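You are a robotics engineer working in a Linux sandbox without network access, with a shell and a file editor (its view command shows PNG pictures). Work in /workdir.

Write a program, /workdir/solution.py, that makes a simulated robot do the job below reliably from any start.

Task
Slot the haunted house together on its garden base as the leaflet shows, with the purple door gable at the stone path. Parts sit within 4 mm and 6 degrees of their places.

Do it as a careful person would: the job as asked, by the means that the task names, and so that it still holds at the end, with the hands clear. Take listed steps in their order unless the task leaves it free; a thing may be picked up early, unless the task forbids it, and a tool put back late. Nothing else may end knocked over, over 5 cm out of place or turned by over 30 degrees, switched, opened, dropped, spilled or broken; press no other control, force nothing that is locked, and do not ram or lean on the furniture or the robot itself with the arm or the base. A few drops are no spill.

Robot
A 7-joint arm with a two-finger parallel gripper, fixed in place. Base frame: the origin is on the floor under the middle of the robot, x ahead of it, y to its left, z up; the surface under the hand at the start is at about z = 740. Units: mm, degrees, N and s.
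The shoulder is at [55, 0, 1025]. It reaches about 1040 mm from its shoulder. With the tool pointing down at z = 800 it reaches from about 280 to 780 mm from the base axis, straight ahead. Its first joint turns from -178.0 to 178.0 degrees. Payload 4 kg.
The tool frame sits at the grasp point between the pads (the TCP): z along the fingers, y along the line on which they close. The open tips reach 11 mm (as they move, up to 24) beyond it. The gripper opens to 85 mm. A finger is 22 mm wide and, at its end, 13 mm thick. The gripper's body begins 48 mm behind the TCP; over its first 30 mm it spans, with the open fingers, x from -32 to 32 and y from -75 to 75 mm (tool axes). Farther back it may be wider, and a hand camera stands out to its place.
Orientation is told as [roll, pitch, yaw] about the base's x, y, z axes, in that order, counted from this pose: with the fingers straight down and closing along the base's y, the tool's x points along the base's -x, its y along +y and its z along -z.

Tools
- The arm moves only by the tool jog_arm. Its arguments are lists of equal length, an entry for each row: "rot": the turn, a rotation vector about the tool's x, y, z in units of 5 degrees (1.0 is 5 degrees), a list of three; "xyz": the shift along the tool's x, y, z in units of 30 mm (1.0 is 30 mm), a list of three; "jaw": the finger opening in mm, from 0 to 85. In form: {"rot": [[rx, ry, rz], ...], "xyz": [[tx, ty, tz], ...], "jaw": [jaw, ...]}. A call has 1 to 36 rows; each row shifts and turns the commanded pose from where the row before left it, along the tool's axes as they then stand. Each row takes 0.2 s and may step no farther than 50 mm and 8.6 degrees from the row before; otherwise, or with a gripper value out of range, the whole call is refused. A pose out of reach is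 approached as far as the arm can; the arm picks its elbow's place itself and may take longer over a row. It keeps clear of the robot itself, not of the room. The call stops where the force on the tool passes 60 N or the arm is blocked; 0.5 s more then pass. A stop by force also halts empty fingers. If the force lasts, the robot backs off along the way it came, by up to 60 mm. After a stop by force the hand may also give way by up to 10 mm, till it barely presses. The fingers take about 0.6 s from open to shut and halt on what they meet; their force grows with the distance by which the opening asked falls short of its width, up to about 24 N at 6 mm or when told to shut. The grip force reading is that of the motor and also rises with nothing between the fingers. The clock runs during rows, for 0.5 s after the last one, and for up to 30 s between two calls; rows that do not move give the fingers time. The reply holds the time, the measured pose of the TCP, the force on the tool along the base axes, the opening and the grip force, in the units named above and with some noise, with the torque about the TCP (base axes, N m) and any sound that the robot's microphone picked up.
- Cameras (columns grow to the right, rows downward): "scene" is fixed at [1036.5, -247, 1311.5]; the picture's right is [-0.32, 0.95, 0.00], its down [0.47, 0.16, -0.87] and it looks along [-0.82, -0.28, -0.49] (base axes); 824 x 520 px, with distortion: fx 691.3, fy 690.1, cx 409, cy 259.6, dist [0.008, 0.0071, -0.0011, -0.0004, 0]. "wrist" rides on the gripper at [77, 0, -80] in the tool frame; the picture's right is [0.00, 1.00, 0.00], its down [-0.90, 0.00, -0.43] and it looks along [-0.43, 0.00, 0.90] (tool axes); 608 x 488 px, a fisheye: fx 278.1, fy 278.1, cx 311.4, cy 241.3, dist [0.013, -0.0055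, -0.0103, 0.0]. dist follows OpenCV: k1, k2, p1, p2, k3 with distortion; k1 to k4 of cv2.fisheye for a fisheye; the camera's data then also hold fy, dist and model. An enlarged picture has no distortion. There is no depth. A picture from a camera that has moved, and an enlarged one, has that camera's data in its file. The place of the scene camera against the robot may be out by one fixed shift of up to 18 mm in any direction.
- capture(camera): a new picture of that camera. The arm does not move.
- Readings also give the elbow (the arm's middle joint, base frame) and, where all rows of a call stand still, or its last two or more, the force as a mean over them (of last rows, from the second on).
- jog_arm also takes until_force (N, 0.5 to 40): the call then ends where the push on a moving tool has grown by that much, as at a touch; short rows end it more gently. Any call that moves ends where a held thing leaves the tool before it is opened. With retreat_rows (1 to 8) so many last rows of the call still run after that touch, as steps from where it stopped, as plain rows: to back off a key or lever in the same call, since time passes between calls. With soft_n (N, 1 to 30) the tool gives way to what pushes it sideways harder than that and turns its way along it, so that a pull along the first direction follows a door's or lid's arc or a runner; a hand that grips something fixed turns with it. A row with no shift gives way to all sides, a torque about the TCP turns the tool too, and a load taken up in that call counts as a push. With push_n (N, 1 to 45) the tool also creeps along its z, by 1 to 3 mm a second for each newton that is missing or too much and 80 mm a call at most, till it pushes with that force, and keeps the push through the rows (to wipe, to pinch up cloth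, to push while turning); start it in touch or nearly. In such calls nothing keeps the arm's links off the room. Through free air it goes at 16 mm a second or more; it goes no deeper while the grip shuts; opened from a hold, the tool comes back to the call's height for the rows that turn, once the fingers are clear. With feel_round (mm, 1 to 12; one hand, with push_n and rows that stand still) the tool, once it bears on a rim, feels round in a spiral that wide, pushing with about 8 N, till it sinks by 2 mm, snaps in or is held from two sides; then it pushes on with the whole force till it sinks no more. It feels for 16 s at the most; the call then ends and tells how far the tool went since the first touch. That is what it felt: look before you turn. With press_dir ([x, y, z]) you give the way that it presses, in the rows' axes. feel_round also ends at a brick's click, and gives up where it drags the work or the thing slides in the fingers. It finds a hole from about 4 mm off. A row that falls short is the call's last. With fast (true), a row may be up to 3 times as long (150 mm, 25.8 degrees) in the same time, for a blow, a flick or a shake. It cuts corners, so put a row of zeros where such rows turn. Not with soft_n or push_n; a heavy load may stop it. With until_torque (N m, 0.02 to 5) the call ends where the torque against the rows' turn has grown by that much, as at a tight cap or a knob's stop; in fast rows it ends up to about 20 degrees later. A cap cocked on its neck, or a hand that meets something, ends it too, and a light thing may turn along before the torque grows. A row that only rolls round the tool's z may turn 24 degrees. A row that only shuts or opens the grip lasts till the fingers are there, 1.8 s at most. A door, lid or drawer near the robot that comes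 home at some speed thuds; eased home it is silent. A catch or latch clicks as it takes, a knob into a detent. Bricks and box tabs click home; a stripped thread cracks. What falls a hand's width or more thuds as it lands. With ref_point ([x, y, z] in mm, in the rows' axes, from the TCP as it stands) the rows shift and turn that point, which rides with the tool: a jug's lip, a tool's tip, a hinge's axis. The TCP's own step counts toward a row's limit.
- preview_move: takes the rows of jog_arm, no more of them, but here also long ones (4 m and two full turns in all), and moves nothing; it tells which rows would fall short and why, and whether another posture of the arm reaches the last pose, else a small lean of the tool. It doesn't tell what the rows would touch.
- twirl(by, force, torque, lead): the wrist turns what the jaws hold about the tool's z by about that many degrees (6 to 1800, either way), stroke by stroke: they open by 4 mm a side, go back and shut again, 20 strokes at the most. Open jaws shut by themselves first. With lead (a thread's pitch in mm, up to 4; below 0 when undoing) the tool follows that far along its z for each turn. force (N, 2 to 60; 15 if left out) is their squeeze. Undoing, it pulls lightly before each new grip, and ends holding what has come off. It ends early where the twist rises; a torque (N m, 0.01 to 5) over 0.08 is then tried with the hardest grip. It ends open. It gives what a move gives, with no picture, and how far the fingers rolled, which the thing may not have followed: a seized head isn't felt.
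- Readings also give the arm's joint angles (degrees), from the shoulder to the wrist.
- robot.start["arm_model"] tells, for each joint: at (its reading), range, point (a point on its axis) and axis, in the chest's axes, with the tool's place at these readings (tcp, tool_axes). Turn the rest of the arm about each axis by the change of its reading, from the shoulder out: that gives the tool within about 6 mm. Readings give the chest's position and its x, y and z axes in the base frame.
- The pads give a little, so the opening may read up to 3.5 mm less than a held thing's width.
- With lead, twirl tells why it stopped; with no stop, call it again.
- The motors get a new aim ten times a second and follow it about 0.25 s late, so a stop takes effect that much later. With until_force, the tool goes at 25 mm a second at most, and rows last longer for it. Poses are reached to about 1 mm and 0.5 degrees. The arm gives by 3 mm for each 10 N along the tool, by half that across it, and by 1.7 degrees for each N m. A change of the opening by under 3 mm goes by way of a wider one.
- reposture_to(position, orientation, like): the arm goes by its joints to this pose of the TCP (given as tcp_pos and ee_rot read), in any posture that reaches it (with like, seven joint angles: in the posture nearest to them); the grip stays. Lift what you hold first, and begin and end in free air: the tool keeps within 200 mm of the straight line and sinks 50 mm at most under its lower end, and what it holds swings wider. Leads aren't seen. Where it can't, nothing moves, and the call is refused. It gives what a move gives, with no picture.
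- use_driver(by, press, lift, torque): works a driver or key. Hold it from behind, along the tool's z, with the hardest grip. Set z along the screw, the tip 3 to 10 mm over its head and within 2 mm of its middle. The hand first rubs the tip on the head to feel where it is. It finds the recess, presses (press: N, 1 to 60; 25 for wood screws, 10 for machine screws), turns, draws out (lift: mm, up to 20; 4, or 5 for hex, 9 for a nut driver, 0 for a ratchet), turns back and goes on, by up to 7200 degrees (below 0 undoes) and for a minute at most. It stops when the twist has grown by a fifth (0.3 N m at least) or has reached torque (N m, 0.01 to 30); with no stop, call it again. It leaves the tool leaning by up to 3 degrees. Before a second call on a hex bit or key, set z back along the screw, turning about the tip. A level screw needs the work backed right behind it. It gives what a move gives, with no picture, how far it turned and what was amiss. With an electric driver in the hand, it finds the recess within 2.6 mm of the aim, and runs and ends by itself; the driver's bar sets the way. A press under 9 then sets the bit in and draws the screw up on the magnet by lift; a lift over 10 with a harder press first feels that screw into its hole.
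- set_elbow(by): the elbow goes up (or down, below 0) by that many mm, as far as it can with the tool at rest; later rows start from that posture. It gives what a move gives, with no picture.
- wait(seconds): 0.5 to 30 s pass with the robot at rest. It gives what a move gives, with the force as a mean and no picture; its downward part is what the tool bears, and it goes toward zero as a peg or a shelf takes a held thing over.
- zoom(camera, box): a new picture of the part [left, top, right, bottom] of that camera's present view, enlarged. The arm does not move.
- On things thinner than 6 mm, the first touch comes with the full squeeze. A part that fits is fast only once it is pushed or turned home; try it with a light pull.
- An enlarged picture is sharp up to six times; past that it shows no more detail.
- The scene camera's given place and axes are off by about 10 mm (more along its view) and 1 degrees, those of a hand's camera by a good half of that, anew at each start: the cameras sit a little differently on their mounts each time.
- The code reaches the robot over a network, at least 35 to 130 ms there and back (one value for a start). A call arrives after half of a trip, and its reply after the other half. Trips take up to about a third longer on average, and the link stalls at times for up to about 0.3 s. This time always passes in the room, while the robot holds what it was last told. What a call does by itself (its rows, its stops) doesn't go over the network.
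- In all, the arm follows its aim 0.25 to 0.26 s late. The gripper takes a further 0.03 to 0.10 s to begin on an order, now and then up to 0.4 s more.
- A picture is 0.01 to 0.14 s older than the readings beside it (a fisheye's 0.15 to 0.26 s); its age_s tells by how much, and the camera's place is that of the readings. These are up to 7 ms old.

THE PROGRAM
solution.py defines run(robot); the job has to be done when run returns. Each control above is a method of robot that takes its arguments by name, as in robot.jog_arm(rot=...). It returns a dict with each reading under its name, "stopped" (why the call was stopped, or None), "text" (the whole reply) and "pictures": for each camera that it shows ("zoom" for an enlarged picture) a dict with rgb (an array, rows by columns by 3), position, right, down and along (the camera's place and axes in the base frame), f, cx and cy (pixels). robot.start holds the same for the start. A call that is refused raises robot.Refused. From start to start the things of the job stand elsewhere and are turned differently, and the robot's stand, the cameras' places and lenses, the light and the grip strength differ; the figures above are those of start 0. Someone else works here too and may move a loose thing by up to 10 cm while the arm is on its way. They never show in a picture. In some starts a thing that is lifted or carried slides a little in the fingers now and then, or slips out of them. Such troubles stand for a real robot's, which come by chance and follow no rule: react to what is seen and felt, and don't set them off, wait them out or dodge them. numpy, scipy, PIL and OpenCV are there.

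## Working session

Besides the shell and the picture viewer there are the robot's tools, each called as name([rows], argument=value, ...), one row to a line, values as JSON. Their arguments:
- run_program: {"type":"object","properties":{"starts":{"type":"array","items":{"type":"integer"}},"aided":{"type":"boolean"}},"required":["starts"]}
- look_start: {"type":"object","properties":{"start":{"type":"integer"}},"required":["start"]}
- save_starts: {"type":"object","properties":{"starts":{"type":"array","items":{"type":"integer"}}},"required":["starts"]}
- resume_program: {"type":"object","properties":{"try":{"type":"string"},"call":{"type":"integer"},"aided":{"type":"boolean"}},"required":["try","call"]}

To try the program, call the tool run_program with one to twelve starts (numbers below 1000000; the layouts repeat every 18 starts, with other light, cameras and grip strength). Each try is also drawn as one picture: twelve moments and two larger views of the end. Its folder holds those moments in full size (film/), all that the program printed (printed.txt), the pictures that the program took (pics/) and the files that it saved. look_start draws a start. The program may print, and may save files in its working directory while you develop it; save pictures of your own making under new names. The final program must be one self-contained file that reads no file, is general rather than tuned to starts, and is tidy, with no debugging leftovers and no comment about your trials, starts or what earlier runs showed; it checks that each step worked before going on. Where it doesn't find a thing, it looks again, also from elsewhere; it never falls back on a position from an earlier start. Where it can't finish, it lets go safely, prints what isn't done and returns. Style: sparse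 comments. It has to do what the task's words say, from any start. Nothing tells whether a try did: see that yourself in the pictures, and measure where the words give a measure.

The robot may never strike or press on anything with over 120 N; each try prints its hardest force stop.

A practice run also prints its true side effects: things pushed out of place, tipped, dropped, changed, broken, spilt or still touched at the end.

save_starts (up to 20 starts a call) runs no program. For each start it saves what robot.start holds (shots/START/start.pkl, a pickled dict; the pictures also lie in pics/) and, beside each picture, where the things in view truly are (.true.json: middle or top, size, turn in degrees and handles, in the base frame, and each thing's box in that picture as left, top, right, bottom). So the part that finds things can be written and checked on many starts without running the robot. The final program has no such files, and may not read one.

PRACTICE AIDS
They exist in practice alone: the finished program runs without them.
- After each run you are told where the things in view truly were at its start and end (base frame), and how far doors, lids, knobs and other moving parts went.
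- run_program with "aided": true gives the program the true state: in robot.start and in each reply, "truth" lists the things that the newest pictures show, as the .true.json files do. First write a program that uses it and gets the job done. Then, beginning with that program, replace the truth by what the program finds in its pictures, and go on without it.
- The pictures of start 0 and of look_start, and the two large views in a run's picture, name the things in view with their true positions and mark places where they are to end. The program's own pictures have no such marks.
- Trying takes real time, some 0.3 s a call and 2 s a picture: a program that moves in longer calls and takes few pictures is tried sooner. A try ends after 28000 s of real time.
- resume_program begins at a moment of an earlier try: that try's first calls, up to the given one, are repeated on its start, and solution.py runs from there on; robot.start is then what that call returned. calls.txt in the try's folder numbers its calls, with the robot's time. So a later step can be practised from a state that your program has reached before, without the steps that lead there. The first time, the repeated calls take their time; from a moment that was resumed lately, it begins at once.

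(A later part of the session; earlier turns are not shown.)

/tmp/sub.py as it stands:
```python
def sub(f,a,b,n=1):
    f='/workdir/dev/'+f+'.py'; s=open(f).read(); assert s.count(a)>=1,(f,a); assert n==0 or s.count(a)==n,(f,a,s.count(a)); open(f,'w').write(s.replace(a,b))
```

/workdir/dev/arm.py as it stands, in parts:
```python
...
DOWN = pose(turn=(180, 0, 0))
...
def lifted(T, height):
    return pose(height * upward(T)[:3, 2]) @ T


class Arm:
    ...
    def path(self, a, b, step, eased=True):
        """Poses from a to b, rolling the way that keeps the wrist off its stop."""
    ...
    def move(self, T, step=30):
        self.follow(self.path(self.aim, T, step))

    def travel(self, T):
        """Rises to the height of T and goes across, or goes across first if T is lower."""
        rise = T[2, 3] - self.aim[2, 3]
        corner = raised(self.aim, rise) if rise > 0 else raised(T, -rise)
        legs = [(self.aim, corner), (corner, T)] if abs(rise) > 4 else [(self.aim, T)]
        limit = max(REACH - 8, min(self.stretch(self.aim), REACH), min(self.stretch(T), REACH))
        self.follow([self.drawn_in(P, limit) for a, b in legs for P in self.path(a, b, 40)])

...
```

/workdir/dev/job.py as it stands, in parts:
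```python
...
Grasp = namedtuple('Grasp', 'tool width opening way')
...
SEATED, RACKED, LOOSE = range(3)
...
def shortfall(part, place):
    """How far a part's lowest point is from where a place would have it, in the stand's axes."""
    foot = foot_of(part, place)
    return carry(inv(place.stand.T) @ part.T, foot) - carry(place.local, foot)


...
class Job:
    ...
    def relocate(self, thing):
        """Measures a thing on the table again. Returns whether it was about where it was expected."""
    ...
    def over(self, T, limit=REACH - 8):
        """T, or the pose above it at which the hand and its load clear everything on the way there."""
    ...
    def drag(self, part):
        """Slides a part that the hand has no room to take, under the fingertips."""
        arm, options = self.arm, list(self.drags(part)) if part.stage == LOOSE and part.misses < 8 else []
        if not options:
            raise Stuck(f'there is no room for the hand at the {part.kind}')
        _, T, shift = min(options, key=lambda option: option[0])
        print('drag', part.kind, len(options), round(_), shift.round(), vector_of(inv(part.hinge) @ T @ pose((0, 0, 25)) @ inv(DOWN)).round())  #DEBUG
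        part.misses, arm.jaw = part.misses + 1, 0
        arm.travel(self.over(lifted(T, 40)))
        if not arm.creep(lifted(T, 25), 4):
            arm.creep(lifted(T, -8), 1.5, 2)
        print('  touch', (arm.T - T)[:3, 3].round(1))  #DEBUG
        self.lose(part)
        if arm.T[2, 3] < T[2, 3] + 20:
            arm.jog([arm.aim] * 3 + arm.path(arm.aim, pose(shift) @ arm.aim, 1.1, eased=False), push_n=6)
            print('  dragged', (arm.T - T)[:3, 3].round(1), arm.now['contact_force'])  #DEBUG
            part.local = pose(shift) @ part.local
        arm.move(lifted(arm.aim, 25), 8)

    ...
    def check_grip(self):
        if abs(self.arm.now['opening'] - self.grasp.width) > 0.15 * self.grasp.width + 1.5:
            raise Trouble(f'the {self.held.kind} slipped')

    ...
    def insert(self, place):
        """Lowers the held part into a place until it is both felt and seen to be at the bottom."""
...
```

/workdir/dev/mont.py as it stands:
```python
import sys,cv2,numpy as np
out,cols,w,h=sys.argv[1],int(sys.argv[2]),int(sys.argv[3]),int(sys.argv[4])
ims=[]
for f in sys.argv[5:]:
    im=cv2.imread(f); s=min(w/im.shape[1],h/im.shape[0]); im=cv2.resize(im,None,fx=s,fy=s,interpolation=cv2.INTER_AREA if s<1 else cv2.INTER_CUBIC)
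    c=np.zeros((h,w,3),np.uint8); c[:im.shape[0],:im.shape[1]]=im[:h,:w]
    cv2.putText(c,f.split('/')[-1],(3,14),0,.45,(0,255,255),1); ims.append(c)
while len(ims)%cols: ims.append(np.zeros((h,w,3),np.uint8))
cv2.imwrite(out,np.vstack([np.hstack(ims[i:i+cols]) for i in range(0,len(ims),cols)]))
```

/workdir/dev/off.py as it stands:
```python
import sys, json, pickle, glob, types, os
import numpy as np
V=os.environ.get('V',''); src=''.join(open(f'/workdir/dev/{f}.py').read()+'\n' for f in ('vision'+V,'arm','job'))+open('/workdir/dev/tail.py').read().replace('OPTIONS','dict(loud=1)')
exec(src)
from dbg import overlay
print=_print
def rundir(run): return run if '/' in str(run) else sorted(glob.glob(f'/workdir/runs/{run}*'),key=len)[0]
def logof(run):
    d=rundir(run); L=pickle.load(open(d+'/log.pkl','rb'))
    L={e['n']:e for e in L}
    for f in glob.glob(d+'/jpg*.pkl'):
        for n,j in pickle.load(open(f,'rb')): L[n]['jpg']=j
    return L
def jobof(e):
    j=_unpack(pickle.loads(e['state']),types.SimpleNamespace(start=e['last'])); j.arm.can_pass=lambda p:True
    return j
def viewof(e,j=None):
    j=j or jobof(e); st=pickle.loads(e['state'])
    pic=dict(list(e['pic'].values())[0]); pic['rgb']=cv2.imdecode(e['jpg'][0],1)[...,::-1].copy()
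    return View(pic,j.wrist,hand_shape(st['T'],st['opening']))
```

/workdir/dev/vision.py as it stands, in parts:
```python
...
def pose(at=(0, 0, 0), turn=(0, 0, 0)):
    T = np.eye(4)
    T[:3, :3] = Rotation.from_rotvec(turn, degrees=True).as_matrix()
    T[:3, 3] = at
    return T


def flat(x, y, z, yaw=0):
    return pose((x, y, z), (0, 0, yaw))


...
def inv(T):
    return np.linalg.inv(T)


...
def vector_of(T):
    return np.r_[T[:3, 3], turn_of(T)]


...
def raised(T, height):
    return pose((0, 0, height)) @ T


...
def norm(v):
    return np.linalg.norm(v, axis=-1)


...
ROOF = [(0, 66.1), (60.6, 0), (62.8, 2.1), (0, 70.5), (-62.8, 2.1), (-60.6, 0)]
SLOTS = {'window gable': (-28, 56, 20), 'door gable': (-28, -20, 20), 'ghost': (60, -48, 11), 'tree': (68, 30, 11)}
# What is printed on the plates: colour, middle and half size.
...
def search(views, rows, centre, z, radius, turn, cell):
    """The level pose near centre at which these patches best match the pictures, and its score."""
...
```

```bash
cd /workdir; cat dev/show.py dev/dbg.py; python3 - <<'E'
import sys; sys.path.insert(0,'/workdir/dev')
from off import *
L=logof('022_start123')
for n in range(70,77): 
    print(n,L[n]['name'],L[n]['text'][:420].replace('\n',' | ')); print('    ',[(t['name'],t['centre'],t['tilt']) for t in L[n]['truth'] or [] if t['name']=='window gable'])
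for n in range(156,164): print(n,L[n]['name'],L[n]['last']['opening'],[(t['centre'],t['tilt']) for t in L[n]['truth'] or [] if t['name']=='window gable'],L[n]['last']['tcp_pos'],L[n]['last']['contact_force'])
E
python3 dev/show.py 022_start123 156 162 171 201
```

```text
"""show.py run n n ... [run n ...]: pictures with the model as believed just after each"""
import sys; sys.path.insert(0,'/workdir/dev')
from off import *
ims=[]
for a in sys.argv[1:]:
    if not a.isdigit(): L=logof(a); continue
    n=max(k for k in L if k<=int(a) and L[k]["pic"]); v=viewof(L[n]); j=jobof(L[n+1] if n+1 in L else L[n]); j.arm.now=L[n]['last']
    im=overlay(v,j.world,j.world,1.5)
    f=f'/tmp/o{len(ims)}_{n}.png'; cv2.imwrite(f,im); ims.append(f)
os.system(f'python3 /workdir/dev/mont.py /workdir/dev/m.png {min(3,len(ims))} 608 608 '+' '.join(ims))
import numpy as np, cv2
def overlay(v,things,world,reach=1.0,zoom=1):
    im=cv2.resize(np.ascontiguousarray(v.picture['rgb'][...,::-1]),None,fx=zoom,fy=zoom)
    e=v.outline(things,world)
    if len(e):
        at,_=v.across(e); spot,out,scale,ok=v.match(e,reach)
        for a,s,k,sc in zip(at,spot,ok,scale):
            good=k and np.linalg.norm(a-s)<max(1,.45*sc)
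            P=lambda q:tuple(int(x) for x in np.rint((q+.5)*zoom-.5))
            cv2.circle(im,P(a),1,(0,255,0) if good else (0,255,255) if k else (0,0,255),-1)
            if k and not good: cv2.line(im,P(a),P(s),(0,255,255))
    return im
70 jog_arm t: 156.9 | tcp_pos: [340.1, -679.0, 924.2] | ee_rot: [0.0, 19.0, 97.5] | contact_force: [0.0, 0.2, 0.1] | ft_torque: [-0.01, 0.01, -0.01] | opening: 51.0 | gripper_force: 0.0 | joint angles: [-70.8, 52.8, -14.5, 50.2, 20.2, 60.9, -26.1] | elbow: [165.7, -319.1, 1281.0] | joints allow a turn about the tool's z of: [170.0, -210.0] | chest position: [0.0, -0.0, 1024.7] | chest axes: [[1.0, 0.0, 0.0], [0.0, 1.0, 0.0], [0.0, 0.0, 1.0]]
     [('window gable', [329.0, -592.0, 758.0], 90)]
71 jog_arm t: 162.9 | tcp_pos: [340.5, -678.8, 789.8] | ee_rot: [0.0, 19.0, 97.5] | contact_force: [0.5, -0.2, 0.3] | ft_torque: [0.0, 0.03, 0.03] | opening: 51.0 | gripper_force: 0.1 | joint angles: [-70.5, 60.7, -12.4, 59.1, 23.3, 44.5, -30.9] | elbow: [177.1, -347.0, 1233.2] | joints allow a turn about the tool's z of: [180.0, -220.0] | chest position: [0.0, -0.0, 1024.7] | chest axes: [[1.0, 0.0, 0.0], [0.0, 1.0, 0.0], [0.0, 0.0, 1.0]]
     [('window gable', [329.0, -592.0, 758.0], 90)]
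72 jog_arm t: 164.0 | tcp_pos: [340.3, -679.2, 790.8] | ee_rot: [0.0, 19.0, 97.5] | contact_force: [-0.1, -0.2, 0.1] | mean force: [-0.2, 0.08, 0.08] | ft_torque: [0.02, 0.01, -0.03] | opening: 51.0 | gripper_force: 0.2 | joint angles: [-70.5, 60.6, -12.4, 59.1, 23.3, 44.6, -30.8] | elbow: [177.1, -347.0, 1233.2] | joints allow a turn about the tool's z of: [180.0, -220.0] | chest position: [0.0, -0.0, 1024.7] | chest axes: [[1.0, 0.0, 0.0], [0.0, 1.0
     [('window gable', [329.0, -592.0, 758.0], 90)]
73 jog_arm t: 166.4 | tcp_pos: [340.6, -679.3, 781.3] | ee_rot: [0.1, 19.0, 97.5] | contact_force: [-0.1, -0.2, -0.3] | ft_torque: [0.02, -0.01, 0.02] | opening: 51.0 | gripper_force: 0.0 | joint angles: [-70.4, 61.4, -12.1, 59.1, 23.4, 43.7, -31.0] | elbow: [182.3, -350.1, 1227.9] | joints allow a turn about the tool's z of: [180.0, -220.0] | chest position: [0.0, -0.0, 1024.7] | chest axes: [[1.0, 0.0, 0.0], [0.0, 1.0, 0.0], [0.0, 0.0, 1.0]]
     [('window gable', [329.0, -592.0, 758.0], 90)]
74 jog_arm t: 167.7 | tcp_pos: [340.5, -679.7, 782.2] | ee_rot: [0.1, 19.0, 97.5] | contact_force: [-1.8, 0.1, 0.6] | mean force: [-0.23, 0.23, 0.93] | ft_torque: [-0.03, 0.02, 0.0] | opening: 0.1 | gripper_force: 20.8 | joint angles: [-70.4, 61.3, -12.1, 59.1, 23.4, 43.7, -31.0] | elbow: [176.7, -347.2, 1227.5] | joints allow a turn about the tool's z of: [180.0, -220.0] | chest position: [0.0, -0.0, 1024.7] | chest axes: [[1.0, 0.0, 0.0], [0.0, 1.0,
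     [('window gable', [329.0, -592.0, 758.0], 90)]
75 jog_arm t: 168.8 | tcp_pos: [340.7, -679.7, 782.4] | ee_rot: [0.0, 19.0, 97.5] | contact_force: [0.0, -0.4, 3.3] | mean force: [-0.44, -0.15, 2.06] | ft_torque: [0.0, -0.04, 0.02] | opening: 19.7 | gripper_force: 0.1 | joint angles: [-70.4, 61.3, -12.1, 59.2, 23.4, 43.7, -31.0] | elbow: [176.7, -347.2, 1227.5] | joints allow a turn about the tool's z of: [180.0, -220.0] | chest position: [0.0, -0.0, 1024.7] | chest axes: [[1.0, 0.0, 0.0], [0.0, 1.0
     [('window gable', [335.0, -592.0, 758.0], 90)]
76 jog_arm t: 171.6 | tcp_pos: [340.1, -679.9, 923.9] | ee_rot: [0.0, 19.0, 97.5] | contact_force: [0.7, -0.2, 0.0] | mean force: [0.2, -0.04, 0.11] | ft_torque: [-0.01, -0.01, 0.01] | opening: 19.7 | gripper_force: 0.1 | joint angles: [-70.4, 52.9, -13.6, 50.0, 19.4, 60.8, -25.7] | elbow: [166.0, -316.0, 1278.0] | joints allow a turn about the tool's z of: [170.0, -210.0] | chest position: [0.0, -0.0, 1024.7] | chest axes: [[1.0, 0.0, 0.0], [0.0, 1.0
     [('window gable', [335.0, -592.0, 758.0], 90)]
156 zoom 4.1 [([49.0, -631.0, 829.0], 0)] [49.9, -631.1, 867.1] [-1.1, -0.1, 0.2]
157 jog_arm 4.1 [([325.0, -652.0, 954.0], 2)] [324.1, -651.8, 997.8] [1.0, 1.1, 0.1]
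158 jog_arm 4.1 [([342.0, -653.0, 954.0], 2)] [340.5, -653.3, 997.6] [-0.3, 0.5, -0.6]
159 zoom 4.1 [([342.0, -653.0, 954.0], 2)] [340.5, -653.3, 997.6] [-0.3, 0.5, -0.6]
160 jog_arm 4.1 [([349.0, -691.0, 829.0], 2)] [347.4, -691.7, 872.4] [0.4, 0.4, -0.8]
161 zoom 4.1 [([348.0, -691.0, 829.0], 2)] [347.4, -691.7, 872.4] [0.4, 0.4, -0.8]
162 zoom 4.1 [([348.0, -692.0, 829.0], 2)] [347.4, -691.7, 872.4] [0.4, 0.4, -0.8]
163 jog_arm 4.1 [([349.0, -694.0, 820.0], 2)] [348.2, -694.1, 863.2] [-0.2, -0.4, -0.5]
```

View /workdir/dev/m.png

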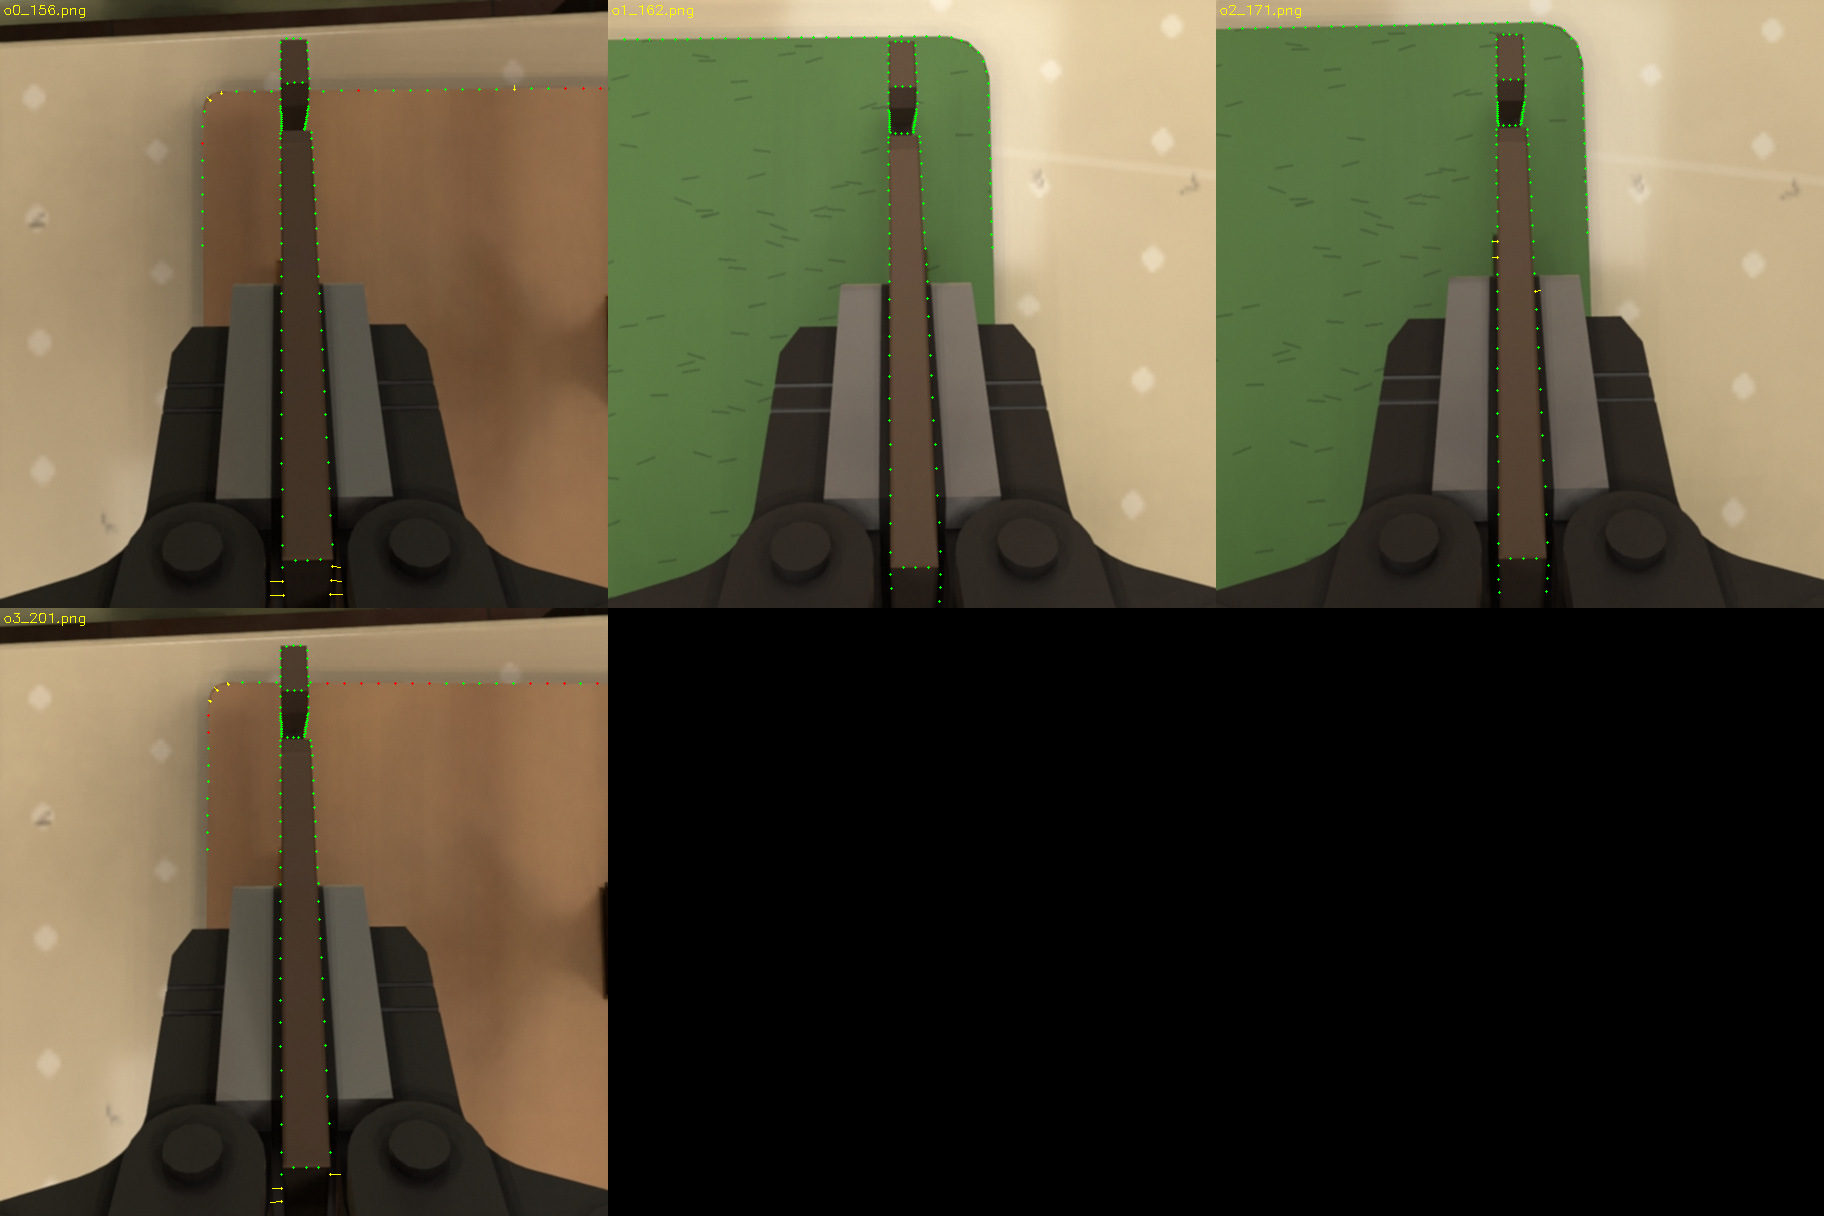

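```bash
cd /workdir; cat > dev/t17.py <<'E'
import glob,re,numpy as np
rows=[]
for f in sorted(glob.glob('/workdir/runs/0[12]*/dbg.txt')):
    r=f.split('/')[-2]
    if r<'015' or r in('019_start116',): continue
    T=open(f).read().split('\n'); kind=''
    for k,l in enumerate(T):
        m=re.search(r'plan (\D+) cost.* way (\d) \S+ at (\[.*?\]) tilt (\d+) (\d+)',l)
        if m: kind,way,tilt=m[1],m[2],m[5]; tries=0
        m=re.search(r'seated (\w+) \[(.*)\]',l); t=re.search(r'est-true \[(.*)\] tilt est/true (\S+) (\S+)',T[k-1]) if m else None
        if m and t:
            e=np.array(m[2].split(),float); d=np.array(t[1].split(),float); tries+=1
            rows.append((r,l.split()[0],kind,way,tilt,tries,e,d,float(t[2]),float(t[3])))
print(len(rows)); z=np.array([(x[6][2],x[6][2]-x[7][2]) for x in rows])
for lo,hi in((-20,-4),(-4,-2),(-2,2),(2,3.5),(3.5,5.5),(5.5,7),(7,8.5),(8.5,10),(10,13),(13,99)):
    s=z[(z[:,0]>=lo)&(z[:,0]<hi),1]; print(lo,hi,len(s),'true>6:',(s>6).sum())
for x in rows:
    if (abs(x[7][2])>2.6 or abs(x[8]-x[9])>1.6) and x[5]<3: print(*x)
print('rim'); 
for x in rows:
    if x[6][2]-x[7][2]>6 and x[5]<3: print(*x)
E
python3 dev/t17.py | cut -c1-150
```

```text
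Traceback (most recent call last):
  File "/workdir/dev/t17.py", line 12, in <module>
    e=np.array(m[2].split(),float); d=np.array(t[1].split(),float); tries+=1
                                                                    ^^^^^
NameError: name 'tries' is not defined
```

```bash
cd /workdir; sed -i "s/T=open(f).read().split('\\\\n'); kind=''/T=open(f).read().split('\\\\n'); kind=way=tilt=''; tries=0/; s/way (\\\\d) \\\\S+ at (\\\\\[.\*?\\\\\]) tilt/way (\\\\d) (.*?)tilt/" dev/t17.py; sed -n 6,9p dev/t17.py; python3 dev/t17.py | cut -c1-150
```

```text
    T=open(f).read().split('\n'); kind=way=tilt=''; tries=0
    for k,l in enumerate(T):
        m=re.search(r'plan (\D+) cost.* way (\d) (.*?)tilt (\d+) (\d+)',l)
        if m: kind,way,tilt=m[1],m[2],m[5]; tries=0
260
-20 -4 2 true>6: 0
-4 -2 7 true>6: 0
-2 2 190 true>6: 0
2 3.5 4 true>6: 0
3.5 5.5 5 true>6: 0
5.5 7 6 true>6: 0
7 8.5 3 true>6: 1
8.5 10 1 true>6: 1
10 13 17 true>6: 17
13 99 24 true>6: 18
015_start0 [34    1 [-0.59  0.08 16.52] [-1.6 -0.4 16.8] 0.3 0.0
015_start0 [49    2 [-0.51  0.   17.29] [-1.1 -0.2 17.5] 0.4 0.0
015_start17 [58    2 [-0.16 -0.06 -3.78] [-0.1  0.5 -3.3] 0.3 0.0
016_start1 [187 window gable 2 0 1 [ 0.08 -0.21 -1.08] [ 0.2  0.2 -2.9] 0.3 0.0
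016_start5 [91 window gable 2 0 1 [ 1.06  0.24 -4.35] [ 0.5  0.2 -4.2] 0.4 0.0
017_start1 [69 window gable 0 4 1 [ 0.29 -0.28 -1.01] [-0.3 -0.5 -2.7] 0.2 1.0
017_start1 [127 door gable 0 0 1 [-0.07 -0.02  7.21] [-0.9  0.5  5.5] 0.5 0.0
017_start1 [134 door gable 0 0 2 [-0.09  0.02  4.78] [-0.   0.7  3.1] 0.5 0.0
017_start11 [251 side 2 0 1 [-0.41  0.51  4.05] [0.6 0.4 3.5] 0.3 0.0
017_start7 [124 door gable 0 8 2 [-1.94  0.56 19.15] [-4.4  0.6  7.7] 0.3 0.0
019_start109 [97 side 0 0 1 [-0.06  0.53 -3.69] [ 0.4 -0.1 -4.4] 0.5 2.0
019_start111 [276 door gable 0 0 1 [ 1.35  0.57 -3.4 ] [-1.3  0.2 -3.1] 0.3 0.0
019_start113 [93 window gable 2 0 1 [ 1.25  0.53 -5.58] [ 1.2  0.2 -6. ] 0.2 1.0
021_start122 [36 window gable 0 0 1 [0.06 0.01 5.35] [-0.4 -0.6  6.3] 0.1 0.0
021_start130 [77 door gable 0 12 1 [ 0.25  0.16 -2.19] [ 0.6  0.3 -3.6] 0.3 1.0
022_start123 [168 window gable 0 32 1 [3.3  0.06 7.26] [-1.6 -0.6  4.2] 0.4 3.0
022_start123 [176 window gable 0 32 2 [3.   0.17 6.66] [-0.8 -0.1  4.6] 0.1 2.0
022_start123 [332 window gable 0 52 1 [ 2.62 -0.25 18.31] [7.6 0.6 8.3] 0.3 12.0
022_start123 [347 window gable 0 52 2 [ 0.95 -0.07 16.22] [6.8 0.7 6.2] 0.9 11.0
rim
017_start11 [446 ghost 2 0 1 [ 0.6   0.12 13.05] [-0.7 -1.   1.4] 0.3 1.0
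017_start11 [514 tree 0 0 1 [-1.1   1.1  11.84] [-0.3  0.3 -0.5] 0.1 0.0
017_start11 [523 tree 0 0 2 [ 0.07  0.7  11.33] [ 0.7  0.2 -0. ] 0.0 0.0
017_start7 [117 door gable 0 8 1 [-0.95  1.22 13.16] [-2.6  0.4  1.8] 0.3 0.0
017_start7 [124 door gable 0 8 2 [-1.94  0.56 19.15] [-4.4  0.6  7.7] 0.3 0.0
017_start8 [110 window gable 2 0 2 [ 1.01  1.2  11.69] [-0.2 -1.1 -0.4] 0.3 1.0
017_start8 [148 window gable 0 16 1 [0.35 0.34 9.63] [ 0.5 -0.4 -0.5] 0.3 0.0
019_start109 [209 ghost 0 0 1 [-0.61 -0.55 10.2 ] [0.4 1.2 0.5] 0.0 0.0
019_start115 [422 tree 2 0 1 [-0.66  1.13 12.13] [-0.4 -0.4  0.2] 0.2 1.0
019_start119 [295 ghost 2 0 1 [ 0.27  0.84 13.64] [-0.3 -0.3  2.4] 0.1 1.0
021_start124 [185 ghost 0 8 1 [-0.86  0.46 10.7 ] [ 0.4 -0.8 -0.2] 0.3 0.0
021_start124 [220 tree 0 0 1 [-0.28  0.38 11.22] [ 0.1 -0.4 -0.4] 0.3 1.0
021_start125 [36 window gable 0 16 1 [-1.000e-02  4.400e-01  1.045e+01] [-0.3 -0.9  0.4] 0.3 0.0
021_start127 [176 ghost 0 8 1 [-1.21 -0.96 10.92] [-0.1  0.5 -1. ] 0.2 0.0
021_start127 [184 ghost 0 8 2 [-0.19 -0.1   7.81] [-0.2  0.4 -1.1] 0.2 0.0
021_start129 [176 ghost 0 8 1 [-0.5   0.72 10.93] [ 0.9  0.5 -0.2] 0.3 0.0
021_start130 [221 tree 0 0 1 [-0.6   0.06 10.6 ] [-0.6  0.4 -0.9] 0.4 0.0
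022_start123 [332 window gable 0 52 1 [ 2.62 -0.25 18.31] [7.6 0.6 8.3] 0.3 12.0
022_start123 [347 window gable 0 52 2 [ 0.95 -0.07 16.22] [6.8 0.7 6.2] 0.9 11.0
```

```bash
cd /workdir; sed -n '/^\[253 /,/^\[460 /p' runs/022_start123/dbg.txt | grep -v "preview" | cut -c1-170 | awk '!/relocate/ || /relocate [a-z]* 0\.[0-5]/' | sed -n '1,48p;75,130p'
```

```text
[253 490s]   hold 0.93 [0.35 0.62 0.93 0.93 0.93 0.74 0.62 0.62 0.27 0.26 0.92 0.15 0.26 0.15 0.13] [-0.22  0.12 -0.01  0.04 -0.03 -0.08]
[253 490s]      truth: est-true [-0.4  0.4 -0.2] tilt est/true 0.1 0 
[255 496s]   relocate base 0.00 [-0. -0.  0.  0.  0.  0.]
[256 496s] find base 0.26 0.00 [ 319.4 -610.2  755.3   -0.    -0.  -165.2]
[258 500s] find base 0.88 0.91 [ 323.2 -637.   755.3   -0.    -0.  -171.2]
[260 504s]   relocate base 0.00 [-0. -0.  0.  0.  0. -0.]
[261 504s] find base 0.26 0.00 [ 323.2 -609.   755.3   -0.    -0.  -165.2]
[263 508s] find base 0.87 0.91 [ 323.5 -637.1  755.3   -0.    -0.  -171.2]
[265 512s]   relocate base 0.00 [ 0.  0.  0.  0.  0. -0.]
[266 512s] find base 0.26 0.00 [ 319.5 -609.1  755.3   -0.    -0.  -165.2]
[268 515s] find base 0.87 0.92 [ 323.4 -637.4  755.3   -0.    -0.  -171.3]
[270 519s]   relocate base 0.00 [-0.  0.  0.  0.  0. -0.]
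[271 519s] find base 0.27 0.00 [ 319.4 -609.4  755.3   -0.    -0.  -165.3]
[273 523s] find base 0.87 0.93 [ 322.8 -637.5  755.3   -0.    -0.  -171.3]
[275 527s]   relocate base 0.00 [ 0.  0.  0.  0.  0. -0.]
[276 527s] find base 0.27 0.00 [ 322.8 -609.5  755.3   -0.    -0.  -165.3]
[278 531s] find base 0.88 0.93 [ 323.6 -637.1  755.3   -0.    -0.  -171.3]
[280 535s]   relocate base 0.00 [ 0.  0.  0.  0.  0. -0.]
[281 535s] find base 0.26 0.00 [ 319.6 -609.1  755.3   -0.    -0.  -165.3]
[283 539s] find base 0.88 0.92 [ 323.7 -637.2  755.3   -0.    -0.  -171.3]
[285 543s]   relocate base 0.00 [ 0.  0.  0.  0.  0. -0.]
[286 543s] find base 0.26 0.00 [ 323.7 -609.2  755.3   -0.    -0.  -165.3]
[288 546s] find base 0.88 0.92 [ 323.4 -637.1  755.3   -0.    -0.  -171.3]
[290 550s]   relocate base 0.00 [ 0.  0.  0.  0.  0. -0.]
[291 550s] find base 0.26 0.00 [ 323.4 -609.1  755.3   -0.    -0.  -165.3]
[293 554s] find base 0.88 0.92 [ 323.5 -637.3  755.3   -0.    -0.  -171.3]
[295 558s]   relocate base 0.00 [-0.  0.  0.  0.  0. -0.]
[296 558s] find base 0.26 0.00 [ 319.5 -609.3  755.3   -0.    -0.  -165.3]
[298 562s] find base 0.87 0.91 [ 323.5 -637.1  755.3   -0.    -0.  -171.3]
[300 566s]   relocate base 0.00 [-0.  0.  0.  0.  0.  0.]
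[301 566s] find base 0.26 0.00 [ 319.5 -609.1  755.3   -0.    -0.  -165.3]
[303 569s] find base 0.87 0.92 [ 323.6 -637.2  755.3   -0.    -0.  -171.3]
[305 573s]   relocate base 0.00 [ 0.  0.  0.  0.  0. -0.]
[306 573s] find base 0.26 0.00 [ 319.6 -609.2  755.3   -0.    -0.  -165.3]
[308 577s] find base 0.87 0.92 [ 323.6 -637.2  755.3   -0.    -0.  -171.3]
[310 581s]   relocate base 0.00 [-0.  0.  0.  0.  0. -0.]
[311 581s] find base 0.26 0.00 [ 319.6 -609.2  755.3   -0.    -0.  -165.3]
[313 584s] find base 0.87 0.91 [ 323.1 -637.3  755.3   -0.    -0.  -171.3]
[315 588s]   relocate base 0.00 [ 0.  0.  0.  0.  0. -0.]
[316 588s] find base 0.26 0.00 [ 323.1 -609.3  755.3   -0.    -0.  -165.3]
[318 592s] find base 0.87 0.92 [ 323.6 -637.1  755.3   -0.    -0.  -171.3]
[320 596s]   relocate base 0.00 [0. 0. 0. 0. 0. 0.]
[321 596s] find base 0.26 0.00 [ 319.6 -609.1  755.3   -0.    -0.  -165.3]
[323 600s] find base 0.88 0.91 [ 323.6 -637.1  755.3   -0.    -0.  -171.3]
[323 600s] Setback: the window gable would not go in
[328 610s]   hold 0.66 [0.35 0.5  0.6  0.6  0.61 0.66 0.63 0.51 0.41 0.41 0.41 0.32 0.39 0.37 0.3 ] [ 0.13 -0.48 -6.05  0.55  0.12 -0.31]
[328 610s]      truth: est-true [7.4 0.6 8.4] tilt est/true 0.6 12 <<<<<
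[329 613s]   entry [ 2.68  0.34 18.25] [ 0.19 -0.15 -0.35]
[369 652s]      truth: est-true [ 6.4 -0.1  6. ] tilt est/true 0.6 10 <<<<<
[370 655s]   entry [ 0.22  1.   15.67] [-0.28 -0.16  0.25]
[371 657s]   down True [ 0.32  1.01 15.67] [-0.5, -0.1, 0.7]
[373 657s]   hold 0.73 [0.35 0.61 0.61 0.61 0.72 0.73 0.65 0.65 0.36 0.45 0.45 0.45 0.4  0.39 0.35] [-0.07  0.65 -0.03 -0.8   0.01  0.46]
[373 657s]      truth: est-true [5.9 0.8 5.6] tilt est/true 1.1 10 <<<<<
[373 657s]   seated True [ 0.4   0.33 15.65]
[376 660s]   hold 0.71 [0.35 0.62 0.62 0.62 0.71 0.7  0.5  0.5  0.34 0.46 0.46 0.45 0.44 0.38 0.28] [ 0.07 -0.51  0.26  0.8  -0.02 -0.52]
[376 660s]      truth: est-true [ 5.9 -0.2  5.4] tilt est/true 0.3 10 <<<<<
[381 667s]   entry [-0.06 -0.79 16.01] [ 0.28 -0.07  0.19]
[382 668s]   down True [ 0.11 -0.48 15.91] [1.1, 0.0, 0.8]
[384 668s]   hold 0.63 [0.35 0.61 0.61 0.61 0.63 0.52 0.52 0.52 0.38 0.45 0.44 0.44 0.43 0.38 0.38] [-0.13  0.63  7.03 -0.82  0.1   0.52]
[384 668s]      truth: est-true [ 6.4 -0.2 12.9] tilt est/true 0.5 10 <<<<<
[384 668s]   seated True [-0.38 -0.68 22.94]
[387 672s]   hold 0.60 [0.35 0.4  0.51 0.6  0.6  0.44 0.59 0.49 0.3  0.41 0.41 0.41 0.4  0.37 0.31] [-0.01  0.02 -0.18  0.04  0.   -0.04]
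[387 672s]      truth: est-true [ 5.6 -0.1 12.7] tilt est/true 0.5 10 <<<<<
[388 674s]   entry [ 0.28 -0.18 22.47] [-0.38  0.12  0.56]
[389 676s]   down True [ 0.25 -0.11 22.56] [-0.3, -1.0, 1.0]
[391 676s]   hold 0.71 [0.35 0.42 0.5  0.6  0.6  0.71 0.62 0.62 0.34 0.42 0.42 0.42 0.37 0.34 0.36] [ 0.09 -0.08 -7.4  -0.08 -0.08  0.07]
[391 676s]      truth: est-true [ 6.  -0.   5.1] tilt est/true 0.5 10 <<<<<
[391 676s]   seated True [ 0.5  -0.22 15.16]
[394 679s]   hold 0.61 [0.35 0.4  0.48 0.42 0.52 0.61 0.52 0.52 0.38 0.45 0.44 0.44 0.44 0.38 0.35] [-0.01 -0.65 -0.44  0.78  0.05 -0.47]
[394 679s]      truth: est-true [5.9 0.6 5.1] tilt est/true 0.3 10 <<<<<
[396 682s]   entry [-0.26 -0.02 15.93] [-0.11 -0.    0.18]
[397 684s]   down True [-0.19  0.28 15.03] [-1.0, -0.8, 1.3]
[399 684s]   hold 0.65 [0.35 0.33 0.47 0.59 0.64 0.65 0.53 0.52 0.39 0.44 0.44 0.45 0.42 0.39 0.28] [ 0.02 -0.07  0.27  0.05  0.01 -0.02]
[399 684s]      truth: est-true [6.4 0.2 5.3] tilt est/true 0.2 10 <<<<<
[399 684s]   seated True [-0.28  0.25 15.3 ]
[400 687s] Setting the window gable down: the window gable would not go in
[414 718s] hunt window gable 0.71+0.17 0.30+0.10 0.31+0.10 0.31+0.08 0.33+0.08 0.31+0.07 0.27+0.06 0.33+0.06 0.12+0.17 0.10+0.17 0.23+0.17 0.23+0.17
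[422 741s] inspect window gable 0.86 [  46.  -625.3  820.2] [[-0.08, -1.0, 0.04], [-0.19, 0.05, 0.98]]
[422 741s]      truth: est-true [ 0.   0.  -0.4] tilt est/true 11.3 11 
[431 741s] plan window gable cost 68 stage 2>1 on rack way 0 4 at [ 0. 94.] tilt 19 8 stretch 628 641 twist 87 87
[433 754s]   at grip False [ 0.09  0.6   1.04  0.3  -0.07 -0.4 ] [-0.6, -0.3, -0.6]
[434 756s]   grip 3.8 22.5 [-0.1, -0.1, -1.1]
[435 756s]   hold 0.83 [0.35 0.83] [ 0.01  0.2  -0.03 -0.21 -0.2  -0.05]
[435 756s]      truth: est-true [ 0.2  0.7 -0.4] tilt est/true 11.0 11 
[437 758s]   hold 0.93 [0.35 0.84 0.93 0.93 0.92 0.92 0.91 0.91 0.91 0.91 0.91 0.9  0.29 0.27 0.26 0.24 0.23] [ 0.09  0.13 -0.13  0.07  0.02 -0.03]
[437 758s]      truth: est-true [ 0.7  0.2 -0.8] tilt est/true 11.1 11 
[442 769s]   hold 0.94 [0.35 0.93 0.93 0.94 0.93 0.93 0.93 0.57 0.5  0.35 0.27 0.22 0.23 0.19 0.19 0.15 0.14] [-0.04  0.02  0.03  0.03  0.03 -0.06]
[442 769s]      truth: est-true [ 0.4  0.7 -1. ] tilt est/true 0.4 0 
[446 775s]   entry [-0.02  0.54 14.44] [ 0.2   0.02 -0.03]
[447 778s]   down True [-0.25  0.6  -0.26] [-0.1, 0.0, 0.5]
[449 778s]   hold 0.93 [0.35 0.93 0.93 0.93 0.93 0.92 0.51 0.45 0.46 0.42 0.35 0.28 0.28 0.27 0.27 0.25 0.25] [ 0.04  0.1   0.02 -0.12 -0.12  0.07]
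[449 778s]      truth: est-true [ 0.6  0.8 -0.3] tilt est/true 0.2 0 
[449 778s]   seated True [ 0.63  0.25 -0.23]
[454 787s]   check 0.70 [ 0.29  0.26  0.38 -0.04 -0.08 -0.  ]
[456 787s] plan window gable cost 167 stage 1>0 on base way 0 4 at [ 0. 94.] tilt 40 40 stretch 651 730 twist 87 75
[456 787s] slide base [-1.2  8.4  0. ] [-0. 10. 24.  9. -9. 90.]
```

```bash
cd /workdir; python3 - <<'E'
import sys; sys.path.insert(0,'/tmp')
from sub import sub
sub('job',"""        return [Grasp(flat(x, 0, z + 25, yaw) @ DOWN @ pose((0, 0, 25 * (k > 0)), (0, lean, 0)) @ pose((0, 0, -25 * (k > 0))),
                      width, width + (20 if part.stage == LOOSE else 28), way)
                for k, (x, z) in enumerate(TIPS[part.kind][:None if part.stage == LOOSE else 1])
""","""        return [Grasp(flat(x, 0, z + 25, yaw) @ DOWN @ pose((0, 0, pivot), (0, lean, 0)) @ pose((0, 0, -pivot)),
                      width, width + (20 if part.stage == LOOSE else 28), way)
                for x, z, pivot in TIPS[part.kind][:None if part.stage == LOOSE else 1]
""")
sub('job',"""# Where the fingertips may reach to on a part's faces; the first is the usual hold.
GABLE_TIPS = [(0, 69), (0, 107), (22, 78), (-22, 78)]
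TIPS = {'window gable': GABLE_TIPS, 'door gable': GABLE_TIPS, 'side': [(0, 41), (0, 57), (30, 50), (-30, 50)],
        'roof': [(0, 69)], 'ghost': [(0, 18), (0, 41)], 'tree': [(0, 37), (0, 74)]}
""","""# Where the fingertips may reach to on a part's faces, and the point of the tool's z about which it leans.
GABLE_TIPS = [(0, 69, 6), (0, 107, 20), (22, 78, 25), (-22, 78, 25)]
TIPS = {'window gable': GABLE_TIPS, 'door gable': GABLE_TIPS, 'side': [(0, 41, 9), (0, 57, 20), (30, 50, 25), (-30, 50, 25)],
        'roof': [(0, 69, 0)], 'ghost': [(0, 18, 6), (0, 41, 20)], 'tree': [(0, 37, 6), (0, 74, 20)]}
""")
sub('job',"""        \"\"\"Measures a thing on the table again. Returns whether it was about where it was expected.\"\"\"""","""        \"\"\"Measures a thing on the table again. Returns whether it was seen from here, about where it was expected.\"\"\"""")
sub('job',"""        change = vector_of(inv(before) @ thing.T)
        return norm(change[:3]) < 6 and norm(change[3:]) < 4
""","""        return alike(before, thing.T)
""")
sub('vision',"""def bearing(v):""","""def alike(a, b):
    change = vector_of(inv(a) @ b)
    return norm(change[:3]) < 6 and norm(change[3:]) < 4


def bearing(v):""")
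sub('job',"""        arm = self.arm
        arm.travel(self.over(lifted(stand.T @ local, rise)))
        if isinstance(stand, Part) and stand.stage == LOOSE:
            return True
        if not self.relocate(stand):
            return False
""","""        arm, before = self.arm, stand.T
        arm.travel(self.over(lifted(stand.T @ local, rise)))
        if isinstance(stand, Part) and stand.stage == LOOSE:
            return True
        if not self.relocate(stand):
            if not alike(before, stand.T):
                return False
            arm.travel(self.over(lifted(stand.T @ local, rise)))
""")
sub('job',"""                if near and norm(miss[:2]) < 3 and -7 < miss[2] < 5.5:
                    return
            arm.move(raised(arm.aim, place.depth + 10 - shortfall(part, place)[2]), 8)
""","""                # The depth of the hold is seen least well, so a shortfall that repeats is put down to that.
                if near and norm(miss[:2]) < 3 + doubt / 2 and -7 < miss[2] < 5.5 + doubt:
                    return
                doubt = 3 if miss[2] < 8.5 else 0
            arm.move(raised(arm.aim, max(place.depth + 10 - shortfall(part, place)[2], 3)), 8)
""")
sub('job',"nudges, near = [0, 0, 0.8, -0.8, 1.5, -1.5, 0, 0], False","nudges, near, doubt = [0, 0, 0.8, -0.8, 1.5, -1.5], False, 0")
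sub('job',"for _ in range(14):\n            self.check_grip()","for _ in range(10):\n            self.check_grip()")
E
grep -n "def measure_hold" -A32 dev/job.py
```

```text
560:    def measure_hold(self, moved=True):
561-        """Measures where the part is in the fingers, allowing for a slide since it was gripped."""
562-        self.check_grip()
563-        arm, part, before = self.arm, self.held, self.held.T
564-        seen = carry(before, part.corners[(carry(part.local, part.corners)[:, 0] > 5) | (self.grasp.way == EDGES)])
565-        view, holds = self.picture(np.vstack([seen, seen - (0, 0, 15)])), [part.local]
566-        if self.grasp.way == EDGES:
567-            hinge, slack, reaches = arm.T @ pose((0, 0, tip_of(self.grasp.width))), [2, 0.5, 1, 2, 4, 3], [4, 2, 1, 0.7]
568-        else:
569-            hinge, reaches = upward(arm.T), [1.8, 1, 0.6, 0.5]
570-            slack = [3] * 6 if part.kind == 'roof' else [0.3, 0.3, 3, 0.3, 0.3, 0.3] if moved else [1, 0.3, 0.2, 0.3, 0.3, 0.3]
571-            if moved:
572-                bite = 25 - carry(self.first_hold, part.corners)[:, 2].min()
573-                holds = [inv(arm.T) @ lifted(arm.T, -slide) @ self.first_hold for slide in np.arange(-8, bite, 4)]
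574-        fits = [(0.35, part.local)]
575-        for doubt, slack, reaches in ((0, slack, reaches), (0.1, np.maximum(slack, [4, 0, 4, 0, 6, 0]), [4, 2, 1, 0.6])):
576-            for part.local in holds:
577-                share = fit([view], part, self.world, slack, reaches, hinge)
578-                fits.append((share - doubt - 0.004 * norm(carry(part.T, part.middle) - carry(before, part.middle)), part.local))
579-            share, part.local = max(fits, key=lambda f: f[0])
580-            if share > 0.6:
581-                break
582-        print(f'  hold {share:.2f}', np.round([f[0] for f in fits], 2), vector_of(inv(hinge) @ part.T @ inv(before) @ hinge).round(2))  #DEBUG
583-        hook(self, part)  #DEBUG
584-
585-    def insert(self, place):
586-        """Lowers the held part into a place until it is both felt and seen to be at the bottom."""
587-        arm, part, stand = self.arm, self.held, place.stand
588-        nudges, near, doubt = [0, 0, 0.8, -0.8, 1.5, -1.5], False, 0
589-        for _ in range(10):
590-            self.check_grip()
591-            near = self.relocate(stand) if near else self.approach(stand, place.local @ inv(part.local), place.depth + 12)
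592-            if not near:
```

```bash
cd /workdir; ls; ls dev; wc -l dev/vision.py dev/arm.py dev/job.py dev/tail.py; ls runs | tail -20
```

```text
__pycache__
dev
pics
runs
shots
solution.py
start0
arm.py
arm_v7.py
cases.pkl
cases.py
chk.py
crop.py
dbg.py
drops.py
ev.py
exp_drag.py
final_v1.py
fit1.py
fit2.py
fit3.py
h1.py
h2.py
head.py
hs.npy
job.py
job_v3.py
job_v4.py
job_v5.py
job_v7.py
lib.py
llr.py
m.png
m2.png
mk.py
mont.py
off.py
off_v2.py
r_bare_tree.png
r_door_gable.png
r_ghost.png
r_house_side.png
r_window_gable.png
reach.py
show.py
slip.py
survey.py
sv0.png
sv1.png
t1.py
t10.py
t11.py
t12.py
t13.py
t14.py
t15.py
t16.py
t17.py
t2.py
t3.py
t4.py
t5.py
t6.py
t7.py
t8.py
t9.py
tail.py
task.py
task_v1.py
task_v2.py
tints.py
tints2.py
v1.py
v2.py
vision.py
vision_v2.py
vision_v3.py
vision_v4.py
vision_v5.py
vision_v6.py
vision_v7.py
why.py
wv0.png
wv1.png
x.npy
  631 dev/vision.py
  189 dev/arm.py
  733 dev/job.py
  183 dev/tail.py
 1736 total
019_start121
020_start1000
020_start1001
020_start1002
020_start1003
020_start1004
020_start1005
021_start122
021_start123
021_start124
021_start125
021_start126
021_start127
021_start128
021_start129
021_start130
021_start131
021_start132
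021_start133
022_start123
```

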